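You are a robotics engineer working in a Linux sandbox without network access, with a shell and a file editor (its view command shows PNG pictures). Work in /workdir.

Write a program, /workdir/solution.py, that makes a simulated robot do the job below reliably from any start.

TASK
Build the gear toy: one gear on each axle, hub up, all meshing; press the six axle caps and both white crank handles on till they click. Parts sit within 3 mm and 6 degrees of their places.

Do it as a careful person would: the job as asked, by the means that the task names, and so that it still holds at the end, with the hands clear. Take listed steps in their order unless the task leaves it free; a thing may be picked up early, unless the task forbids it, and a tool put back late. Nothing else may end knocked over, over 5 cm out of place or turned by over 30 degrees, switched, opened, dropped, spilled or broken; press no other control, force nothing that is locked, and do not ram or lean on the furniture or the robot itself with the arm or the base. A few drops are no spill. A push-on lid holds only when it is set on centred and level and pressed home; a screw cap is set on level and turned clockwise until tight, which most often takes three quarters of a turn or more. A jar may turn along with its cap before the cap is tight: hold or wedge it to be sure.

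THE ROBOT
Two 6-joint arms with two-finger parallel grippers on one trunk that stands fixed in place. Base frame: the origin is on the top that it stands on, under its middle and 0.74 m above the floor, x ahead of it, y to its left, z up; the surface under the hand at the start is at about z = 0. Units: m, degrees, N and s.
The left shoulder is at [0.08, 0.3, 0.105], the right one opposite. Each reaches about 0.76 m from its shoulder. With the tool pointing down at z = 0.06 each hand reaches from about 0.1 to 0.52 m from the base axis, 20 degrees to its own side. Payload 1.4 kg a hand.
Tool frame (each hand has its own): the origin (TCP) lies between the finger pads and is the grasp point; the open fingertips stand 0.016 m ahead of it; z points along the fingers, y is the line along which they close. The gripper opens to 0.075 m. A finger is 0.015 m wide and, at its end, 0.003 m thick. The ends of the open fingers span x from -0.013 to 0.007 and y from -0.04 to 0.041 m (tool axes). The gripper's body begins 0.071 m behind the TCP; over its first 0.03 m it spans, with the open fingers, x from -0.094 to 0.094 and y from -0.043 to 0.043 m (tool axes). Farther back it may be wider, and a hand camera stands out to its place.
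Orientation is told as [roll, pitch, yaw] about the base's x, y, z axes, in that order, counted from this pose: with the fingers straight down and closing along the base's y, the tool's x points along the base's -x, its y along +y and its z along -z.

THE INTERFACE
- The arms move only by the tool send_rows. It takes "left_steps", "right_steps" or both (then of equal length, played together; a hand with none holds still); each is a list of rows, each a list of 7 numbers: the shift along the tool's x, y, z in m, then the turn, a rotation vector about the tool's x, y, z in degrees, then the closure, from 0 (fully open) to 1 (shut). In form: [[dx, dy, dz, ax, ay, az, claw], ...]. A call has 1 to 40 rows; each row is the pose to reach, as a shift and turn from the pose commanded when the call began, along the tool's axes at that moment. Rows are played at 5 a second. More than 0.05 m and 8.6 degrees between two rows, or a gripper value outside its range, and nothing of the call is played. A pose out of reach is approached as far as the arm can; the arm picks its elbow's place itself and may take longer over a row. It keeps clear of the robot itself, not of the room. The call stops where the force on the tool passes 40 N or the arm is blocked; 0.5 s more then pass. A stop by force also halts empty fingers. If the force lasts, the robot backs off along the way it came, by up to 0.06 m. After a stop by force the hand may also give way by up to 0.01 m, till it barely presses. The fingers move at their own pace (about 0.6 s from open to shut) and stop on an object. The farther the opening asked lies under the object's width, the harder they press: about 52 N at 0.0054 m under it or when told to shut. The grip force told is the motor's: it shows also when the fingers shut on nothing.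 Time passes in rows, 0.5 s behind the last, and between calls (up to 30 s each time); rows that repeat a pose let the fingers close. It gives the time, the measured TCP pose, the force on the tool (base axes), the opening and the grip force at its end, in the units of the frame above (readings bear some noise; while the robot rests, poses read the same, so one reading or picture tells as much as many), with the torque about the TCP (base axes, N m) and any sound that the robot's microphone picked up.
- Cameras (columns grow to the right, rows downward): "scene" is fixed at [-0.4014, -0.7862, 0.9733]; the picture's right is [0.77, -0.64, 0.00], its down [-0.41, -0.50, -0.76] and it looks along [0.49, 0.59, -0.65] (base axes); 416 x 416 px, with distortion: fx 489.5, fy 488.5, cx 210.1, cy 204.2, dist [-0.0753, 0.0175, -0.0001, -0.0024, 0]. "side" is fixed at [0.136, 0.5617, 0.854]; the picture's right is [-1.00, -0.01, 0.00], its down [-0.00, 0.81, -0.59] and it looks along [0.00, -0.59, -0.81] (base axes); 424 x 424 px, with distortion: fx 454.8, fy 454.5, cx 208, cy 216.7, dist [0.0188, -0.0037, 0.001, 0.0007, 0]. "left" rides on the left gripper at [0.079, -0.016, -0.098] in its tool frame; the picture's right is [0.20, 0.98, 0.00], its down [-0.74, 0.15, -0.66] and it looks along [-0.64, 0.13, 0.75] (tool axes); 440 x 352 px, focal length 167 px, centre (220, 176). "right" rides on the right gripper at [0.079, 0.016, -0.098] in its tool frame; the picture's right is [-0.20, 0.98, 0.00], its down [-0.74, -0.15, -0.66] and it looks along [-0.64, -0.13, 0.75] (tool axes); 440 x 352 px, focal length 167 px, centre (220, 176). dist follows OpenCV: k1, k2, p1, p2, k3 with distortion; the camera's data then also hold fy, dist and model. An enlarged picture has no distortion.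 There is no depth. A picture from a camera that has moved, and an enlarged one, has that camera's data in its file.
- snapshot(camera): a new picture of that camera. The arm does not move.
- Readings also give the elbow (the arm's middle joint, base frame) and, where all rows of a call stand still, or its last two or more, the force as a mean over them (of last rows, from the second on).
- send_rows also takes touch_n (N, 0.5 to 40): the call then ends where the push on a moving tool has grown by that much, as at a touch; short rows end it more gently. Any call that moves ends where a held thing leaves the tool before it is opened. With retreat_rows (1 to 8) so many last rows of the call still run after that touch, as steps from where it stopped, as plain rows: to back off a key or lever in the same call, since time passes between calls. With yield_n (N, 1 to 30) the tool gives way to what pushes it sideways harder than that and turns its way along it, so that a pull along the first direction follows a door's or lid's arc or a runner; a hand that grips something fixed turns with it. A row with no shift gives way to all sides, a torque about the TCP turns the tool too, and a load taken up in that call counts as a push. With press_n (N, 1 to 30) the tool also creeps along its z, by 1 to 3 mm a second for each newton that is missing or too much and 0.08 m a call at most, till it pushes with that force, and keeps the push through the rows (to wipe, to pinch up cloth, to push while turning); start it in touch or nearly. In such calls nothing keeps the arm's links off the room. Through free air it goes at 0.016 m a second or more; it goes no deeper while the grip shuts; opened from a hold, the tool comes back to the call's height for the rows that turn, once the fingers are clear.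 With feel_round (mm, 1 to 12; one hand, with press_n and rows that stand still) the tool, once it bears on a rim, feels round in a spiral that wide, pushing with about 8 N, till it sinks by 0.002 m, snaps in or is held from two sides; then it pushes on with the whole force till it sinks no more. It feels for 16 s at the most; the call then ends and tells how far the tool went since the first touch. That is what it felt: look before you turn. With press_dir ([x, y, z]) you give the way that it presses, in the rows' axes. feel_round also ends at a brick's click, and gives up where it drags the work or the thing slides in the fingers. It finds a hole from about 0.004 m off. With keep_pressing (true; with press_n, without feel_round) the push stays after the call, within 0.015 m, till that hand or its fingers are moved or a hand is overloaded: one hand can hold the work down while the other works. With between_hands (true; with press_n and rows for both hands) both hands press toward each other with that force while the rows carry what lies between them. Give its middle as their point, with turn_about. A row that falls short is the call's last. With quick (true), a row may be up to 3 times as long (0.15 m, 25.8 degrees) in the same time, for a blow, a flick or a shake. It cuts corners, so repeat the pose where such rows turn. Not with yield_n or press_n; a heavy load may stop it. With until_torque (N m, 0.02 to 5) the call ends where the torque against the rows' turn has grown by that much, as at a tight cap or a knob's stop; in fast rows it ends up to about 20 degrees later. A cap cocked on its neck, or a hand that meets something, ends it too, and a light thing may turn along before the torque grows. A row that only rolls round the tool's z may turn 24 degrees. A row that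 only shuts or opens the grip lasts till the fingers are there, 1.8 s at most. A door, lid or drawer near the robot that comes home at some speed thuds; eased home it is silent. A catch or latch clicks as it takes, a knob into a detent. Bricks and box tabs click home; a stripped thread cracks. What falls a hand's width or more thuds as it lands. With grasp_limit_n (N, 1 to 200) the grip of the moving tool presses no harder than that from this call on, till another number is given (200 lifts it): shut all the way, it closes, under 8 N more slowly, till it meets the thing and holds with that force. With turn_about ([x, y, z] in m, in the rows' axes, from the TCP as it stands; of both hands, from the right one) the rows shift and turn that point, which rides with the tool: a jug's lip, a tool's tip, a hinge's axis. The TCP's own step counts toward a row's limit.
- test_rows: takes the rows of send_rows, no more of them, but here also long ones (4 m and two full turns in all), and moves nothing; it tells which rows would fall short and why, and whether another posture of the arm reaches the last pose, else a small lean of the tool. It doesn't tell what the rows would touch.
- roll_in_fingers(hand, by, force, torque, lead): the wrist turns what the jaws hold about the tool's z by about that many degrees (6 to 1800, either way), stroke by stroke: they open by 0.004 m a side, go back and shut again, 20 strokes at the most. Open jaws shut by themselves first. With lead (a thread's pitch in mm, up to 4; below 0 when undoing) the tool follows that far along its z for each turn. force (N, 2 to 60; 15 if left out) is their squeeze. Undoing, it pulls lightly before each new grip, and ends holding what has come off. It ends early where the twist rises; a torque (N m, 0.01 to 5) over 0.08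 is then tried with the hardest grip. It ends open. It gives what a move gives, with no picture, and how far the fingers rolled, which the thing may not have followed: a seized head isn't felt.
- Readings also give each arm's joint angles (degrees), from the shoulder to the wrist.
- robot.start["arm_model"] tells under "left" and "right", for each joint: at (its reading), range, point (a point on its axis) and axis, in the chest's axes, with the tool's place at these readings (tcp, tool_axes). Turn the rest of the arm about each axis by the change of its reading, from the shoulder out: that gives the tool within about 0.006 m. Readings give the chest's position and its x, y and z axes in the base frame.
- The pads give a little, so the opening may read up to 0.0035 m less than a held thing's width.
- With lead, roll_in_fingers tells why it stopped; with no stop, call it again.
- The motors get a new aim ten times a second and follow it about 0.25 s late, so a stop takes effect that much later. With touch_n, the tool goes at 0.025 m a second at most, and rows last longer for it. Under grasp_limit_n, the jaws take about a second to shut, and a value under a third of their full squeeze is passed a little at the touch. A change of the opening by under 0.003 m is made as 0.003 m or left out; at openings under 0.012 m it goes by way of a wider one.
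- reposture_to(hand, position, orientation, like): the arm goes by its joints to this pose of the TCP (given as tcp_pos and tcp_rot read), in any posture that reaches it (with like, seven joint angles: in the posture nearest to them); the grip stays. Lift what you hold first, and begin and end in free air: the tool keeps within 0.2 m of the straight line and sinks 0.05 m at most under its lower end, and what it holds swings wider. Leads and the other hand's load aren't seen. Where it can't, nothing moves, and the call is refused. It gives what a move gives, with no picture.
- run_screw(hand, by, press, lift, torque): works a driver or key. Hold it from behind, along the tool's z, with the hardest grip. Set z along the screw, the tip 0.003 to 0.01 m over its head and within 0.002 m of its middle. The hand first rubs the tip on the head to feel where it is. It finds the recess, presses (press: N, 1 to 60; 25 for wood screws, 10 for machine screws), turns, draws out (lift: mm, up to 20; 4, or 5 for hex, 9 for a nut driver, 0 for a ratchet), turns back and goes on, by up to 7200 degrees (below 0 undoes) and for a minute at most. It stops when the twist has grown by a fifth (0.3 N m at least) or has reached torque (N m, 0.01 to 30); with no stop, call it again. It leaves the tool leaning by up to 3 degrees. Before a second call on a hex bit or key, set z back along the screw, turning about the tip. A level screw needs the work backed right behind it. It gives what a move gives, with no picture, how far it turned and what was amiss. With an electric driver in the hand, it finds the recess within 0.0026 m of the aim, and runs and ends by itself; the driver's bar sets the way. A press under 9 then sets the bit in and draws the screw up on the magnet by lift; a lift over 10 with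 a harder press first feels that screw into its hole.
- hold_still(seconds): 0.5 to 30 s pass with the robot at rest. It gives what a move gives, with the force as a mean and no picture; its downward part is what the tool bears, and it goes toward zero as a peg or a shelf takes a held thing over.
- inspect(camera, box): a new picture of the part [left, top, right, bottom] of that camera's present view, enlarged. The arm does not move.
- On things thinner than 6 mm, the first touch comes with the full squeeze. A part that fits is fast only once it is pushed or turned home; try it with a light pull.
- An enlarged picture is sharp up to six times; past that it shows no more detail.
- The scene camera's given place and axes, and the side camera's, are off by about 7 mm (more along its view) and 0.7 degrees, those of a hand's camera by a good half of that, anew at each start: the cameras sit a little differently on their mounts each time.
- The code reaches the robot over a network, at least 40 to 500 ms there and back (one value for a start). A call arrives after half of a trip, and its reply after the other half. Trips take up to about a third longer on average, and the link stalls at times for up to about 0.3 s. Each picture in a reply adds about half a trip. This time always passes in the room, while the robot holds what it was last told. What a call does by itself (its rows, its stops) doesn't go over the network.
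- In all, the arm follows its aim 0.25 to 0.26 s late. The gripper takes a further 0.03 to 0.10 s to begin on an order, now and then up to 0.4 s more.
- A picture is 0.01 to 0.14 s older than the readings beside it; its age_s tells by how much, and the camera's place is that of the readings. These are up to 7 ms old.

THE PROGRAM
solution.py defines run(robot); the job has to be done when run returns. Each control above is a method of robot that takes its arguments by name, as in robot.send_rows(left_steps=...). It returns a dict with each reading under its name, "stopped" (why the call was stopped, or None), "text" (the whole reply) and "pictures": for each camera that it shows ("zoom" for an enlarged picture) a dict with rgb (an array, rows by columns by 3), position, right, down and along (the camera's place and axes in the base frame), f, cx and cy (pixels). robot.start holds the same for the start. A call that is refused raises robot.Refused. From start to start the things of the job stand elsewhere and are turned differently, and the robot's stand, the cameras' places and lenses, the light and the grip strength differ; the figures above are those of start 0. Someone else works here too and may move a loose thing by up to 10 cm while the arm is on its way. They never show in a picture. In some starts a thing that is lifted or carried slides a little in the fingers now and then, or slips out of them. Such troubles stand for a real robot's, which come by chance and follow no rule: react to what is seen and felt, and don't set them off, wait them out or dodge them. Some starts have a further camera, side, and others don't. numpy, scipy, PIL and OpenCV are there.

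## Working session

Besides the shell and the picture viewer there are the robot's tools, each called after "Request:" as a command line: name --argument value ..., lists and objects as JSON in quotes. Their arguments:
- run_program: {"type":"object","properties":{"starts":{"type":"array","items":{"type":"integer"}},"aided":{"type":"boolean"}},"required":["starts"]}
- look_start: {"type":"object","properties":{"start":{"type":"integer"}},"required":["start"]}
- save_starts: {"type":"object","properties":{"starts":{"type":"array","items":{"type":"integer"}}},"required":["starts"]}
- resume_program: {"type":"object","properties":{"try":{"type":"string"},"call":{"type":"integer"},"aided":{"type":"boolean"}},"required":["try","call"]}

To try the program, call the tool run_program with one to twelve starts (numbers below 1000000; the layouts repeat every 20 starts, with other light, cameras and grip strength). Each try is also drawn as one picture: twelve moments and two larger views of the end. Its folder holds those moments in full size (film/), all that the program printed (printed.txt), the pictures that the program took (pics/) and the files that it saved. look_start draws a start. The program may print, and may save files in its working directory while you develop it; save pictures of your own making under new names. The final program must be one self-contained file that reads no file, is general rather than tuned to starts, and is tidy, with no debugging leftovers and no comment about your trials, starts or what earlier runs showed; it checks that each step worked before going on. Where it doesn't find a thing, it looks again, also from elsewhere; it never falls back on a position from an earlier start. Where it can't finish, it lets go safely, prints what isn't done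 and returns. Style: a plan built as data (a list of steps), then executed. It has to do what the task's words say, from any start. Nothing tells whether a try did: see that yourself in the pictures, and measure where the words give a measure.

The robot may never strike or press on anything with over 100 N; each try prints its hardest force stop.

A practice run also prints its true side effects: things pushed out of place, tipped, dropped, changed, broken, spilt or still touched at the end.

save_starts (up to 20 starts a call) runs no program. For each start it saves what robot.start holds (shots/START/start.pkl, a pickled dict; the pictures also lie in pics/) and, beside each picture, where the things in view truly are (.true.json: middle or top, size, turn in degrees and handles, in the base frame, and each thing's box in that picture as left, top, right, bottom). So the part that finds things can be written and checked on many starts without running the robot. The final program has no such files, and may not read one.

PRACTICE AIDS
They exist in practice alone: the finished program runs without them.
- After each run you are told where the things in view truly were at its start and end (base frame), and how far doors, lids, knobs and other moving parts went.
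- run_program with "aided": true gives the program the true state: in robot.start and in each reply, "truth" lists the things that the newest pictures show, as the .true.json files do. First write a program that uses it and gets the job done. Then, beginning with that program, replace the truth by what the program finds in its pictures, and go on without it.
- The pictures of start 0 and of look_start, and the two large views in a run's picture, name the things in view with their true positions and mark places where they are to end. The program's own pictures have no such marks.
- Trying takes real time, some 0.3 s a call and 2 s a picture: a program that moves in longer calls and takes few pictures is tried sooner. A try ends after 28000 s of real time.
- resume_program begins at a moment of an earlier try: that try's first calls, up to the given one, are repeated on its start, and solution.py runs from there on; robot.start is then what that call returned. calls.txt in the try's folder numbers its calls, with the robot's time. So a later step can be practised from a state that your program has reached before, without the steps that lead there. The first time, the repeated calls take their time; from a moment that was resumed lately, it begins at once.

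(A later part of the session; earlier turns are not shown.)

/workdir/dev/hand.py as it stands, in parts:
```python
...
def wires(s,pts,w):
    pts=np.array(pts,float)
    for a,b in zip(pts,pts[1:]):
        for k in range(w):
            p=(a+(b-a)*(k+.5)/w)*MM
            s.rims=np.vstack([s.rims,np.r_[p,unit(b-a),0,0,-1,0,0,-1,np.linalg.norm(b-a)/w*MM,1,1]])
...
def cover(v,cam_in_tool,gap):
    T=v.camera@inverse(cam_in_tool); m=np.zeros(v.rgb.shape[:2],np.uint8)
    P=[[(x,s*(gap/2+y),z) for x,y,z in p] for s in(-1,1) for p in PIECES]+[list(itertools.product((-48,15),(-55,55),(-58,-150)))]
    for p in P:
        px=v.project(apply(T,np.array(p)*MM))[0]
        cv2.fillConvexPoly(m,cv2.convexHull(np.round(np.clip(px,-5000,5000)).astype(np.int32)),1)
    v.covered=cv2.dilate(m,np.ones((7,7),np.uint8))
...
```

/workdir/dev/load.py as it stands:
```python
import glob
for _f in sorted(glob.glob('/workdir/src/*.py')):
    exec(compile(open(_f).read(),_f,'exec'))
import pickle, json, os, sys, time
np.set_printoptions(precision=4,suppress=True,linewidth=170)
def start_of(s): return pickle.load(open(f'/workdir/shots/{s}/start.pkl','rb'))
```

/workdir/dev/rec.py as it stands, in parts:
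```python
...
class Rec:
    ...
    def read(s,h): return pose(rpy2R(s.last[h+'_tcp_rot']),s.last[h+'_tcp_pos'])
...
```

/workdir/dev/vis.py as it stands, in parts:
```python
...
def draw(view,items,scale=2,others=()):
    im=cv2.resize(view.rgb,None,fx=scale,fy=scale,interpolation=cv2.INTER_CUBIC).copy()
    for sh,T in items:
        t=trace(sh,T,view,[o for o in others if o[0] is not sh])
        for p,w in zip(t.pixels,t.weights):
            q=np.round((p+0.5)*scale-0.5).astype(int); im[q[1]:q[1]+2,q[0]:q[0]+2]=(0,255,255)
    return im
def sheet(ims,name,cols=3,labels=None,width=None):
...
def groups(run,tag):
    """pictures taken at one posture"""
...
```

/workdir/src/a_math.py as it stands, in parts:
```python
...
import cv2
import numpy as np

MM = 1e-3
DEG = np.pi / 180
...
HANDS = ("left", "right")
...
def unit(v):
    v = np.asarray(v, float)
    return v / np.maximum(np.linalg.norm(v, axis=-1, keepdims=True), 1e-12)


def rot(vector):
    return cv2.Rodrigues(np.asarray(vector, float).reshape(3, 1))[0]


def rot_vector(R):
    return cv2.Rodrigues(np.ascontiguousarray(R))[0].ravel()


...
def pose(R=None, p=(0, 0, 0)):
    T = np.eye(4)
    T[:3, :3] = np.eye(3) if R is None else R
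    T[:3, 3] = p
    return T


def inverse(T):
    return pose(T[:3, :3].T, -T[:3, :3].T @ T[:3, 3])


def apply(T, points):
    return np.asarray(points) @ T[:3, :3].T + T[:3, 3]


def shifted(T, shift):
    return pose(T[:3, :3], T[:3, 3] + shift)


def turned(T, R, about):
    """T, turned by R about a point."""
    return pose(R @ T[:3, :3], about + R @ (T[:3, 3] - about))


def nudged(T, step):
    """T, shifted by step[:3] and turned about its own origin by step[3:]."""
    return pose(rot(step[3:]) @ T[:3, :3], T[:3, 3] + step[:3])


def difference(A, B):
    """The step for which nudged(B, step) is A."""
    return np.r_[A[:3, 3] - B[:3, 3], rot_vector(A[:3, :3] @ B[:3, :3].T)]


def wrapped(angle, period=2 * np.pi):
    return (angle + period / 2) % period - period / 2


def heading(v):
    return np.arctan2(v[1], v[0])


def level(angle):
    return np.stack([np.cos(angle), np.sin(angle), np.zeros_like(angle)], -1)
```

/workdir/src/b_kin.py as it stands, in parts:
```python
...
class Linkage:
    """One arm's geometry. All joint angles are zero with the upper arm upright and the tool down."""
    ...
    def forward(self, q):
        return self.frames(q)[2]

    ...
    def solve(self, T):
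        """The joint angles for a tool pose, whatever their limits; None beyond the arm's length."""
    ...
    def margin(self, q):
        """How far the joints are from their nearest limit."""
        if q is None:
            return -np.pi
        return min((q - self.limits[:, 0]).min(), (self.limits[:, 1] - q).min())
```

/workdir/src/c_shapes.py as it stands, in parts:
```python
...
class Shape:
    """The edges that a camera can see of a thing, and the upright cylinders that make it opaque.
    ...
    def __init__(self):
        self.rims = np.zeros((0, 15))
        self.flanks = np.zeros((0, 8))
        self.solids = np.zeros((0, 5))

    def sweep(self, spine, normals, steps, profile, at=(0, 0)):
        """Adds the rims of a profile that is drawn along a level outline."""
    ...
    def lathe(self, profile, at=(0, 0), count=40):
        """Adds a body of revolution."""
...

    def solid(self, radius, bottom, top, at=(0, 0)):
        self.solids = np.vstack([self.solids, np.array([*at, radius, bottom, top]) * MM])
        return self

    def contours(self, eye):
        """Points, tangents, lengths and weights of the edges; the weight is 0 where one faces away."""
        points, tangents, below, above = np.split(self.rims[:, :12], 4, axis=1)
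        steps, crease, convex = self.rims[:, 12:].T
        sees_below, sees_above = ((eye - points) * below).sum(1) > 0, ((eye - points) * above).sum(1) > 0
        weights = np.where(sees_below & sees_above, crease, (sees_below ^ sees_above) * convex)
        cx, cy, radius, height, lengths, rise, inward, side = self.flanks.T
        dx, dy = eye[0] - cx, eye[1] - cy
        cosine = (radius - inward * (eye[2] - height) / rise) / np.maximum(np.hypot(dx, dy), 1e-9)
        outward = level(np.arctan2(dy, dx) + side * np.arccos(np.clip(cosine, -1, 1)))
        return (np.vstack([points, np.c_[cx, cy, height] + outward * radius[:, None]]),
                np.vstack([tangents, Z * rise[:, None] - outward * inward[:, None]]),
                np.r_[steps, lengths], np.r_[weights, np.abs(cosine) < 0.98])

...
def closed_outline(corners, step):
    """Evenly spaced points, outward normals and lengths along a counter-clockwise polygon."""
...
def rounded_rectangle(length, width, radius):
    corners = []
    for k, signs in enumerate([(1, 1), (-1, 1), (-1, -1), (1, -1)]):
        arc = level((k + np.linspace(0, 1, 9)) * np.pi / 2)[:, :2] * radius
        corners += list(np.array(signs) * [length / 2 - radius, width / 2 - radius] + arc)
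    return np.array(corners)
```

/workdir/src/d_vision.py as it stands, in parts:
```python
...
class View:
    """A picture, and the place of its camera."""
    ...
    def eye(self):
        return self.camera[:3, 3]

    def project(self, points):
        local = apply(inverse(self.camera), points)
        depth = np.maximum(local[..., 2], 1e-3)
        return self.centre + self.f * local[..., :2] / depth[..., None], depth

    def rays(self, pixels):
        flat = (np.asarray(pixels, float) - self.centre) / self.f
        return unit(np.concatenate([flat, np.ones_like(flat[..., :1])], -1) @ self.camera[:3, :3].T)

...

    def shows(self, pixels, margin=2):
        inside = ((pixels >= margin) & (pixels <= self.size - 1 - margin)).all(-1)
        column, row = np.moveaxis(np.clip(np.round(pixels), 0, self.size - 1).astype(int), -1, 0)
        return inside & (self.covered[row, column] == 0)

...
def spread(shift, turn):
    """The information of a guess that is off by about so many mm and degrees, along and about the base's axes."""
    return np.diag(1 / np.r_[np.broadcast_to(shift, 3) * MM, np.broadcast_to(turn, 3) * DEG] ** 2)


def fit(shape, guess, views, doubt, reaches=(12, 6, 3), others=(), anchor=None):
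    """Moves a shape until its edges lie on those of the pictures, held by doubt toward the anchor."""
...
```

```bash
cd /workdir; python - <<'E'
s=open('src/c_shapes.py').read()
s=s.replace('''        self.solids = np.zeros((0, 5))

    def sweep''','''        self.wires = np.zeros((0, 7))
        self.solids = np.zeros((0, 5))

    def sweep''')
s=s.replace('''    def solid(self, radius''','''    def wire(self, start, end, count):
        """Adds a straight edge that shows from every side."""
        start, run = np.array(start) * MM, np.subtract(end, start) * MM
        for share in (np.arange(count) + 0.5) / count:
            self.wires = np.vstack([self.wires, [*(start + share * run), *unit(run), np.linalg.norm(run) / count]])
        return self

    def solid(self, radius''')
s=s.replace('''        return (np.vstack([points, np.c_[cx, cy, height] + outward * radius[:, None]]),
                np.vstack([tangents, Z * rise[:, None] - outward * inward[:, None]]),
                np.r_[steps, lengths], np.r_[weights, np.abs(cosine) < 0.98])''','''        return (np.vstack([points, np.c_[cx, cy, height] + outward * radius[:, None], self.wires[:, :3]]),
                np.vstack([tangents, Z * rise[:, None] - outward * inward[:, None], self.wires[:, 3:6]]),
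                np.r_[steps, lengths, self.wires[:, 6]],
                np.r_[weights, np.abs(cosine) < 0.98, np.ones(len(self.wires))])''')
open('src/c_shapes.py','w').write(s)
E
cat > src/e_kit.py <<'E'


# ---------------------------------------------------------------- the kit and the gripper (sizes in mm)

BOARD_SIZE = (324, 136, 26)
BOARD_THICKNESS = 20
AXLES = np.array([(117.42, -15.79), (73.67, 5.49), (26.39, -17.62), (-26.10, 3.60), (-63.19, -12.92), (-109.65, 11.77)])
AXLE_TOP = 35.9
AXLE_PROFILE = [(0, 0, 0), (7.9, 0, 1), (7.9, 1.1, 0), (3.93, 1.1, 0), (3.93, 26.9, 0), (2.97, 29.3, 0),
                (2.97, 34.25, 0), (1.9, AXLE_TOP, 0), (0, AXLE_TOP, 0)]


def base_shape():
    """The board with its axles; the origin is the middle of the board's top."""
    low = -BOARD_THICKNESS
    edge = [(-9, low, 0), (-3.9, low + 0.4, 0), (0, low + 4.3, 0), (0, -3.9, 0), (-1.2, -1.2, 0), (-3.9, 0, 0), (-9, 0, 0)]
    shape = Shape().sweep(*closed_outline(rounded_rectangle(*BOARD_SIZE), 3), edge)
    for axle in AXLES:
        shape.lathe(AXLE_PROFILE, axle, 24)
    return shape


BASE_SHAPE = base_shape()

# One finger in the tool's axes, y counted outward from its pad: rings of corners from the tip to the root.
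FINGER_RINGS = np.array([[(5.22, 0, 14.23), (5.22, 2.83, 14.23), (-7.1, 2.83, 13.96), (-7.1, 0, 13.96)],
                         [(5.58, 0, -13.13), (5.58, 7.55, -13.13), (-26.8, 7.55, -13.13), (-26.8, 0, -13.13)],
                         [(5.75, 0, -50.37), (5.75, 23.04, -50.37), (-54, 23.04, -50.37), (-54, 0, -50.37)],
                         [(6, 0, -72), (6, 23.5, -72), (-70, 23.5, -72), (-70, 0, -72)]])
GRIPPER_BODY = np.array(list(itertools.product((-94, 12), (-52, 52), (-62, -150))))
OPEN = 75 * MM


def finger_rings(gap):
    """Both fingers' rings at this opening, in m."""
    return np.array([(FINGER_RINGS * MM + Y * gap / 2) * [1, side, 1] for side in (-1, 1)])


def fingers_shape(gap, eye):
    """The fingers' edges that stand out against the background from this eye."""
    shape = Shape()
    for tip, middle, root, _ in finger_rings(gap) / MM:
        shape.wire(tip[0], tip[1], 3).wire(tip[1], middle[1], 16).wire(middle[1], root[1], 16)
        if (tip[0, 1] - eye[1] / MM) * np.sign(tip[1, 1]) > 8:
            shape.wire(tip[0], tip[3], 8).wire(tip[3], (middle[3] + root[3]) / 2, 24)
    return shape
E
cat > src/f_arm.py <<'E'


# ---------------------------------------------------------------- one arm

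class Trouble(Exception):
    """A step did not go as planned."""


def camera_pose(picture):
    u, _, vt = np.linalg.svd(np.array([picture["right"], picture["down"], picture["along"]], float).T)
    return pose(u @ vt, picture["position"])


class Arm:
    """An arm with its camera. Poses are those of the tool as it truly stands, by the calibration."""

    ROW_SHIFT, ROW_TURN = 0.045, 8 * DEG
    # The joints stick. They come to rest repeatably when each arrives from the same side, from beyond its slack.
    RUN_UP = np.array([1.0, 2.4, 2.4, -1.9, 1.3, 1.5]) * DEG
    # How far the joints' zeros, the foot's pose and the tool's pose may differ from the readings.
    ERROR_SPREAD = np.r_[np.array([0.5, 0.7, 0.7, 2.5, 2, 2.5]) * DEG, np.array([10, 6, 3]) * MM,
                         np.array([0.7, 0.7, 0.5]) * DEG, np.full(3, 0.7 * MM), np.full(3, 0.5 * DEG)]

    def __init__(self, robot, name):
        self.robot, self.name = robot, name
        self.linkage = Linkage(robot.start["arm_model"][name], np.array(robot.start["chest position"]))
        self.side = np.sign(self.linkage.foot[1])
        self.set_errors(np.zeros(18))
        self.take_reading(robot.start)
        self.command = self.q.copy()
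        self.lag = np.array([0, 0.5, -0.4, 0.3, 0, 0]) * DEG
        self.claw = 0.0
        picture = robot.start["pictures"][name]
        self.listed_mount = inverse(self.linkage.forward(self.q)) @ camera_pose(picture)
        self.mount = self.listed_mount
        self.lens = View(picture, self.mount)

    # -- where the tool is

    def set_errors(self, errors):
        self.zeros = errors[:6]
        self.stand = shifted(turned(np.eye(4), rot(errors[9:12]), self.linkage.foot), errors[6:9])
        self.flange = nudged(np.eye(4), errors[12:])

    def place(self, q):
        return self.stand @ self.linkage.forward(q + self.zeros) @ self.flange

    def joints(self, T):
        q = self.linkage.solve(inverse(self.stand) @ T @ inverse(self.flange))
        return None if q is None else q - self.zeros

    @property
    def tool(self):
        return self.place(self.q)

    def take_reading(self, reply):
        roll, pitch, yaw = np.array(reply[f"{self.name}_tcp_rot"]) * DEG
        R = rot(Z * yaw) @ rot(Y * pitch) @ rot(X * roll) @ TOOL_DOWN
        self.q = self.linkage.solve(pose(R, reply[f"{self.name}_tcp_pos"]))
        self.gap = reply[f"{self.name}_finger_gap"]
        self.force = np.array(reply.get(f"{self.name}_mean force", reply[f"{self.name}_wrist_force"]))
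        self.reply = reply

    def aimed(self, point, tilt, spin=0.0, at=(0, 0, 0)):
        """The pose that has the tool's point `at` on the point, the fingers tilted away from the shoulder."""
        R = rot(Z * (heading(point - self.linkage.foot) + spin)) @ rot(-Y * tilt) @ TOOL_DOWN
        return pose(R, point - R @ np.array(at, float))

    # -- pictures

    def look(self, at=None, zoom=1.0):
        """A picture, enlarged around a point."""
        size = self.lens.size
        self.lens.camera = self.tool @ self.mount
        middle = size / 2 if at is None else self.lens.project(at)[0] + 0.5
        half = size / 2 / zoom
        middle = np.clip(middle, half, size - half)
        box = [float(v) for v in (*(middle - half), *(middle + half))]
        picture = self.robot.inspect(camera=self.name, box=box)["pictures"]["zoom"]
        self.q = self.linkage.solve(camera_pose(picture) @ inverse(self.listed_mount))
        view = View(picture, self.tool @ self.mount)
        pieces = [rings[k:k + 2].reshape(-1, 3) for rings in finger_rings(self.gap) for k in range(3)]
        view.cover([apply(self.tool, piece) for piece in pieces + [GRIPPER_BODY * MM]])
        return view

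    def find_mount(self):
        """Measures how the camera sits on the gripper, from the fingers in its pictures."""
        views = [self.look(), self.look(self.tool[:3, 3], 2.5)]
        for view in views:
            view.camera = self.listed_mount
            view.covered[:] = 0
        shape, doubt = fingers_shape(self.gap, self.listed_mount[:3, 3]), spread(3, 0.4)
        guesses = [pose(p=shift * 4 * MM) for shift in np.vstack([0 * X, np.eye(3), -np.eye(3)])]
        fits = [fit(shape, guess, views[:1], doubt, (14, 10, 7, 4), anchor=np.eye(4)) for guess in guesses]
        best = fit(shape, max(fits, key=lambda f: f.support).pose, views, doubt, (6, 4, 3, 2), anchor=np.eye(4))
        self.mount = inverse(best.pose) @ self.listed_mount
        return best.share > 0.5

    # -- moves

    def play(self, commands, **options):
        """Commands these joint angles, one a row. Tells whether all rows were played."""
        for first in range(0, len(commands), 40):
            origin, rows = inverse(self.linkage.forward(self.command)), []
            for q in commands[first:first + 40]:
                step = origin @ self.linkage.forward(q)
                rows.append([float(v) for v in (*step[:3, 3], *rot_vector(step[:3, :3]) / DEG, self.claw)])
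            reply = self.robot.send_rows(**{f"{self.name}_steps": rows}, **options)
            self.take_reading(reply)
            if reply["stopped"] or "out of reach" in reply["text"]:
                self.command = self.q + self.lag
                return False
            self.command = q
        return True

    def ramp(self, start, end, rows=1, pace=1.0):
        """Joint angles from start to end, in at least so many rows and within the limits of a row."""
        while True:
            path = start + (end - start) * np.linspace(0, 1, rows + 1)[:, None]
            poses = [self.linkage.forward(q) for q in path]
            steps = np.array([difference(a, b) for a, b in zip(poses[1:], poses)])
            excess = max(np.linalg.norm(steps[:, :3], axis=1).max() / self.ROW_SHIFT,
                         np.linalg.norm(steps[:, 3:], axis=1).max() / self.ROW_TURN) / pace
            if excess <= 1:
                return list(path[1:])
            rows = max(rows + 1, int(rows * excess))

    def move(self, *poses, pace=1.0):
        commands = [self.command]
        for T in poses:
            commands += self.ramp(commands[-1], self.joints(T) + self.lag, pace=pace)
        if not self.play(commands[1:] + commands[-1:]):
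            raise Trouble(f"the {self.name} arm was stopped on its way")

    def set_gap(self, gap):
        self.claw = float(np.clip(1 - gap / OPEN, 0, 1))
        self.play([self.command] * 3)
E
python - <<'E'
s=open('/workdir/src/d_vision.py').read()
s=s.replace('''    def shows(self, pixels''','''    def cover(self, hulls):
        """Marks the picture as hidden behind these convex bodies."""
        mask = np.zeros_like(self.covered)
        for corners in hulls:
            pixels = np.round(np.clip(self.project(corners)[0], -9000, 9000)).astype(np.int32)
            cv2.fillConvexPoly(mask, cv2.convexHull(pixels), 1)
        self.covered |= cv2.dilate(mask, np.ones((7, 7), np.uint8))

    def shows(self, pixels''')
s+='''

class Plan:
    """A view redrawn as seen from above, as if all it shows lay at one height."""

    STEP = 1.5 * MM

    def __init__(self, view, height, low, high):
        x, y = np.meshgrid(*(np.arange(a, b, self.STEP) for a, b in zip(low, high)), indexing="ij")
        self.points = np.stack([x, y, np.full_like(x, height)], -1)
        pixels, depth = view.project(self.points)
        steepness = (view.eye[2] - height) / np.linalg.norm(view.eye - self.points, axis=2)
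        self.shown = view.shows(pixels) & (depth > 0.03) & (steepness > 0.35)
        smooth = cv2.GaussianBlur(view.rgb.astype(np.float32) / 255, (0, 0), 0.8)
        self.rgb = cv2.remap(smooth, pixels.astype(np.float32), None, cv2.INTER_LINEAR)
        self.hue, self.saturation, self.value = cv2.split(cv2.cvtColor(self.rgb, cv2.COLOR_RGB2HSV))

    def coloured(self, hue, tolerance, saturation):
        near = np.abs(wrapped(self.hue - hue, 360)) < tolerance
        return near * np.clip((self.saturation - saturation) / 0.08 + 0.5, 0, 1) * (self.value > 0.06)

    def mean(self, values, inner, outer):
        """The mean over a ring around each point; what is not shown counts half as nought."""
        reach = int(outer / self.STEP) + 1
        radius = np.hypot(*np.mgrid[-reach:reach + 1, -reach:reach + 1]) * self.STEP
        ring = ((radius >= inner) & (radius <= outer)).astype(np.float32)
        total, shown = (cv2.filter2D(np.float32(v), -1, ring / ring.sum()) for v in (values * self.shown, self.shown))
        return total / (0.5 + 0.5 * shown)

    def peaks(self, score, least, apart, count):
        """The places of the highest scores."""
        score, found = score * self.shown, []
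        while len(found) < count and score.max() > least:
            found.append(self.points[np.unravel_index(score.argmax(), score.shape)])
            score = score * (np.linalg.norm(self.points - found[-1], axis=2) > apart)
        return found
'''
open('/workdir/src/d_vision.py','w').write(s)
E
cat > src/g_find.py <<'E'


# ---------------------------------------------------------------- finding things in pictures

BENCH_LOW, BENCH_HIGH = (-0.06, -0.68), (0.76, 0.68)
BOARD_LEVEL = 30 * MM
BRASS = (40, 12, 0.56)


def base_guesses(marks):
    """Poses of the base that put axles on the most marks. A mark is a point and the axles it may belong to."""
    axles, guesses = np.c_[AXLES, np.zeros(6)] * MM, []
    for (a, firsts), (b, seconds) in itertools.permutations(marks, 2):
        for i, j in itertools.product(firsts, seconds):
            scale = np.linalg.norm((b - a)[:2]) / max(np.linalg.norm(axles[j] - axles[i]), 1e-9)
            if i < j and 0.7 < scale < 1.4:
                R = rot(Z * (heading(b - a) - heading(axles[j] - axles[i])))
                places = a + scale * (axles - axles[i]) @ R.T
                misses = [np.linalg.norm((places[list(mine)] - p)[:, :2], axis=1).min() for p, mine in marks]
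                middle = (a + b) / 2 - R @ (axles[i] + axles[j]) / 2
                guesses.append((np.exp(-(np.array(misses) / 0.012) ** 2).sum(), pose(R, [*middle[:2], BOARD_LEVEL])))
    distinct = []
    for _, T in sorted(guesses, key=lambda guess: -guess[0]):
        if all(np.abs(apply(T, axles) - apply(other, axles)).max() > 0.02 for other in distinct):
            distinct.append(T)
    return distinct[:12]


def brass_marks(view):
    plan = Plan(view, BOARD_LEVEL + 6 * MM, BENCH_LOW, BENCH_HIGH)
    brass = plan.coloured(*BRASS)
    return plan.peaks(plan.mean(brass, 0, 7 * MM) - plan.mean(brass, 11 * MM, 17 * MM), 0.2, 0.028, 10)


def find_bare_base(view, guesses=()):
    guesses = list(guesses) + base_guesses([(point, range(6)) for point in brass_marks(view)])
    fits = [fit(BASE_SHAPE, guess, [view], spread(20, 6), (24, 16, 10, 6, 4, 3)) for guess in guesses]
    return max(fits, key=lambda f: f.support, default=None)
E
cd dev; cat > t14.py <<'E'
from hand import *
th,G0=pickle.load(open('/tmp/base1.pkl','rb')); G=[]
for run in ('005_start0','005_start15','005_start3'): G+=groups(run,'base')
ims=[]
for g,o in zip(G,G0):
    g.update(o); v=g['views'][0]; v.camera=g['tool']@g['mount']; cover(v,g['mount'],75)
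    t0=time.time(); M=brass_marks(v); t1=time.time(); F=find_bare_base(v); e=np.abs(difference(F.pose,g['T'])).max() if F else 9
    print(len(M),'%.3f %.2f'%(e,F.share if F else 0),end=' | ')
    if e>0.01:
        im=draw(v,[(BASE_SHAPE,F.pose)] if F else [],1)
        for p in M: cv2.circle(im,tuple(v.project(p)[0].astype(int)),3,(255,0,0),-1)
        ims.append(im)
print(t1-t0,time.time()-t1)
if ims: sheet(ims[:12],'a',4)
E
python t14.py
```

```text
10 0.002 0.90 | 10 0.002 0.89 | 7 0.001 0.92 | 10 0.005 0.90 | 10 0.003 0.89 | 10 0.002 0.86 | 10 0.001 0.88 | 6 0.002 0.92 | 10 0.001 0.89 | 10 0.001 0.90 | 10 0.001 0.91 | 9 0.003 0.90 | 10 0.001 0.90 | 10 0.002 0.89 | 7 0.000 0.89 | 10 0.001 0.82 | 9 0.003 0.81 | 10 0.001 0.86 | 10 0.002 0.83 | 10 0.001 0.88 | 9 0.002 0.85 | 9 0.000 0.87 | 7 0.002 0.85 | 10 0.002 0.87 | 10 0.002 0.86 | 10 0.001 0.85 | 10 0.001 0.87 | 6 0.004 0.85 | 9 0.003 0.87 | 10 0.001 0.84 | 10 0.001 0.86 | 10 0.001 0.85 | 7 0.003 0.78 | 7 0.003 0.89 | 7 0.001 0.88 | 8 0.023 0.75 | 9 0.001 0.86 | 6 0.002 0.88 | 10 0.002 0.83 | 7 0.005 0.65 | 10 0.002 0.86 | 6 0.001 0.89 | 8 0.003 0.85 | 8 0.001 0.84 | 9 0.001 0.85 | 10 0.003 0.83 | 10 0.003 0.65 | 3 0.003 0.83 | 5 0.005 0.83 | 6 0.002 0.87 | 10 0.002 0.84 | 8 0.006 0.77 | 4 0.008 0.77 | 10 0.003 0.77 | 10 0.002 0.82 | 8 0.002 0.81 | 9 0.001 0.90 | 7 0.002 0.88 | 10 0.001 0.86 | 10 0.000 0.85 | 10 0.001 0.88 | 7 0.002 0.86 | 10 0.001 0.86 | 10 0.001 0.87 | 10 0.001 0.91 | 9 0.001 0.90 | 10 0.002 0.87 | 4 0.003 0.87 | 10 0.003 0.87 | 10 0.001 0.88 | 6 0.004 0.82 | 7 0.003 0.83 | 9 0.001 0.88 | 10 0.002 0.88 | 8 0.001 0.87 | 6 0.002 0.85 | 10 0.002 0.85 | 10 0.001 0.85 | 7 0.001 0.86 | 10 0.005 0.87 | 5 0.002 0.88 | 10 0.003 0.80 | 9 0.003 0.82 | 10 0.001 0.83 | 0.18170833587646484 0.6444799900054932
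```

```bash
cd /workdir/dev; python - <<'E'
from load import *
for s in range(20):
    T={}
    for f in glob.glob(f'/workdir/shots/{s}/pics/*.true.json'):
        for t in json.load(open(f))['things']: T[t['name'],tuple(t['centre'])]=t
    print(s,[(t['name'][:8],t['centre'],t['size'] if 'board' in t['name'] or s<2 else '',t['yaw']) for t in T.values() if t['name'] not in('toy gear','axle cap','crank handle') and (s<2 or 'shirt' not in t['name'])])
E
```

```text
0 [('gear toy', [0.34, -0.04, 0.037], [0.324, 0.136, 0.057], -90.0), ('folded r', [0.28, 0.485, 0.031], [0.189, 0.229, 0.021], -89.0)]Traceback (most recent call last):
  File "<stdin>", line 6, in <module>
KeyError: 'size'
```

```bash
cd /workdir/dev; python - <<'E'
from load import *
for s in range(20):
    T={}
    for f in glob.glob(f'/workdir/shots/{s}/pics/*.true.json'):
        J=json.load(open(f))
        for t in J['things']: T[t['name'],str(t.get('centre'))]=t
    print(s,[{k:v for k,v in t.items() if k!='box'} for t in T.values() if t['name'] not in('toy gear','axle cap','crank handle','gear toy base') and (s<2 or 'shirt' not in t['name'])], [k for k in J if k not in('things','time_s')])
E
```

```text
0 [{'name': 'folded red t-shirt', 'centre': [0.28, 0.485, 0.031], 'size': [0.189, 0.229, 0.021], 'yaw': -89.0, 'tilt': 0, 'foot_top_z': [0.021, 0.042]}] []
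1 [{'name': 'blue t-shirt', 'centre': [0.314, -0.483, 0.032], 'corners': [[0.197, -0.531, 0.008], [0.28, -0.582, 0.002], [0.414, -0.412, 0.004], [0.365, -0.382, 0.004]], 'top_z': 0.111, 'own_corners': [[0.309, -0.404, 0.001], [0.319, -0.476, 0.001], [0.216, -0.533, 0.001], [0.391, -0.428, 0.001]], 'lies_open': 0.2, 'neck': [0.292, -0.567, 0.005]}] []
2 [] []
3 [] []
4 [] []
5 [] []
6 [] []
7 [] []
8 [] []
9 [] []
10 [] []
11 [] []
12 [] []
13 [] []
14 [] []
15 [] []
16 [] []
17 [] []
18 [] []
19 [] []
```

```bash
cd /workdir; sed -i 's/^import numpy as np$/import numpy as np\nfrom scipy.optimize import least_squares/' src/a_math.py
cat > dev/exp.py <<'E'
from load import *
class Spy:
    """records calls"""
    def __init__(s,robot): s.r=robot; s.start=robot.start; s.Refused=robot.Refused; s.truth=robot.start.get('truth'); s.log=[]
    def __getattr__(s,n):
        def f(**k):
            r=getattr(s.r,n)(**k)
            if r.get('truth'): s.truth=r['truth']
            if n=='send_rows': s.log.append((k,{a:b for a,b in r.items() if a not in('pictures','truth')}))
            return r
        return f
    def things(s,name):
        T=s.truth['things'] if isinstance(s.truth,dict) else s.truth
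        return [t for t in T if t['name']==name]
def pack(v): return dict(rgb=v.rgb,f=v.f,cx=v.centre[0]+.5,cy=v.centre[1]+.5,camera=v.camera,covered=np.packbits(v.covered))
def unpack(d):
    v=View(d,d['camera']); v.covered=np.unpackbits(d['covered']).reshape(v.covered.shape); return v
def sight(d): return np.array([0.079-0.25*d,0,-0.098+0.96*d])
def park(a): a.move(a.aimed(np.array([0.28,0.33*a.side,0.16]),12*DEG))
def viewpoints(a,p,count):
    C=[]
    for d,tilt,spin,dy in itertools.product((0.2,0.25),(0,12,25,38),(-70,-35,0,35,70),(-0.05,0.05)):
        T=a.aimed(p+Y*dy,tilt*DEG,spin*DEG,sight(d)); q=a.joints(T)
        if T[2,3]>0.105 and a.linkage.margin(q)>4*DEG: C.append((T,q))
    out=[min(C,key=lambda c:np.abs(c[1]-a.q).max())]
    while len(out)<min(count,len(C)): out.append(max(C,key=lambda c:min(np.linalg.norm((c[1]-o[1])*[3,2,2,1,1.5,.6]) for o in out)))
    path=[out.pop(0)]
    while out: path.append(out.pop(int(np.argmin([np.abs(c[1]-path[-1][1]).max() for c in out]))))
    return [c[0] for c in path]
def solve_errors(arms,sightings,base):
    def misses(x):
        for k,a in enumerate(arms): a.set_errors(x[18*k:18*k+18]*Arm.ERROR_SPREAD)
        B=nudged(base,x[36:]*np.array([.1,.1,.0015,.007,.007,1]))
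        return np.r_[x,np.concatenate([difference(a.place(q),B@t)/np.r_[.6*MM,.6*MM,.35*MM,.1*DEG,.1*DEG,.17*DEG] for a,q,t in sightings])]
    r=least_squares(misses,np.zeros(42),loss='soft_l1',f_scale=2.5); e=misses(r.x)
    return nudged(base,r.x[36:]*np.array([.1,.1,.0015,.007,.007,1])),e
def calibrate(arms,n=7):
  for attempt in range(2):
    S=[]; base=None
    for a in arms:
        a.set_errors(np.zeros(18))
    for a in arms:
        a.move(a.aimed(np.array([0.38,0,0.03]),22*DEG,0,sight(0.27))); B=find_bare_base(a.look()).pose
        for T in viewpoints(a,B[:3,3],n):
            a.move(T); v=a.look(); F=find_bare_base(v,[B]); 
            if F is None or F.share<0.6: print('poor',F and F.share); continue
            w=a.look(F.position,2); F=fit(BASE_SHAPE,F.pose,[v,w],spread(20,6),(4,3,2)); B=F.pose
            S.append((a,a.q,inverse(F.pose)@a.tool))
        park(a)
    flat=pose(rot(Z*heading(B[:3,0])),[*B[:2,3],BOARD_LEVEL])
    base,e=solve_errors(arms,S,flat); rms=np.sqrt((e[42:]**2).mean())
    print('calibration',len(S),'rms %.2f'%rms,'prior %.2f'%np.sqrt((e[:42]**2).mean()),base[:3,3].round(4),base[:3,2].round(4),round(heading(base[:3,0])/DEG,1))
    if rms<2: break
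  return base
E
cat > solution.py <<'E'
import sys; sys.path.insert(0,'/workdir/dev')
from exp import *
def run(robot):
    robot=Spy(robot); arms=[Arm(robot,h) for h in HANDS]; D=dict(survey=[],close=[],fric=[])
    try:
        for a in arms: print(a.find_mount(),end=' '); park(a)
        base=calibrate(arms); D['base']=base
        for a in arms:
            for az,r,z,tilt in ((-12,.40,.19,15),(35,.40,.17,15),(62,.30,.14,3),(72,.21,.13,0),(25,.22,.135,0),(-20,.24,.15,0)):
                p=a.linkage.foot*[1,1,0]+r*level(np.array(-a.side*az*DEG))+Z*z; T=a.aimed(p,tilt*DEG)
                if a.linkage.margin(a.joints(T))<2*DEG: T=a.aimed(p,(tilt+5)*DEG)
                try: a.move(T)
                except Trouble: print('stop',az,a.reply['text'][-200:])
                v=a.look(); V=[v]+[a.look(v.eye+v.rays(np.array([u,88.])),2) for u in (110,220,330)]
                D['survey'].append(dict(hand=a.name,views=[pack(v) for v in V],truth=robot.truth))
            rng=np.random.default_rng(1)
            for name in ('toy gear','axle cap','crank handle'):
              for t in robot.things(name):
                p=np.array(t['centre'])
                if p[1]*a.side<0: continue
                for tilt,at in ((10,(0.02,0,0.085)),(32,(-0.01,0,0.085))):
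                    T=a.aimed(p,tilt*DEG,rng.uniform(-.3,.3),at); T[2,3]=max(T[2,3],0.125 if abs(p[1])>.33 else .1)
                    if a.linkage.margin(a.joints(T))<3*DEG or np.hypot(*(p-a.linkage.foot)[:2])<(0.27 if tilt>20 else .17) or np.hypot(*p[:2])<.14: continue
                    try: a.move(T)
                    except Trouble: print('stop',name); continue
                    v=a.look(p,min(6,1.5*np.linalg.norm(p-(a.tool@a.mount)[:3,3])/(max(t['size'])+0.012)))
                    D['close'].append(dict(hand=a.name,view=pack(v),thing=t))
            park(a)
        a=arms[1]; q=a.joints(a.aimed(np.array([0.38,-0.12,0.11]),20*DEG)); a.move(a.place(q)); R=a.RUN_UP
        P={'step':[1,1,0,0],'lin':[1,1,.67,.33,0,0],'ease':[1,1,.5,.2,.05,0],'dither':[.55,-.48,.41,-.34,.27,-.2,.13,-.06,0]}
        for name,prof in P.items():
            for k in range(7):
                d=rng.normal(0,.2*DEG,6); a.play([q+d-R*s for s in prof]); q1=a.q; a.look(None,6); 
                D['fric'].append((name,q,d,q1,a.q))
        park(a)
    finally:
        D['log']=robot.log; pickle.dump(D,open('data.pkl','wb'))
E
```

```text
(no output)
```

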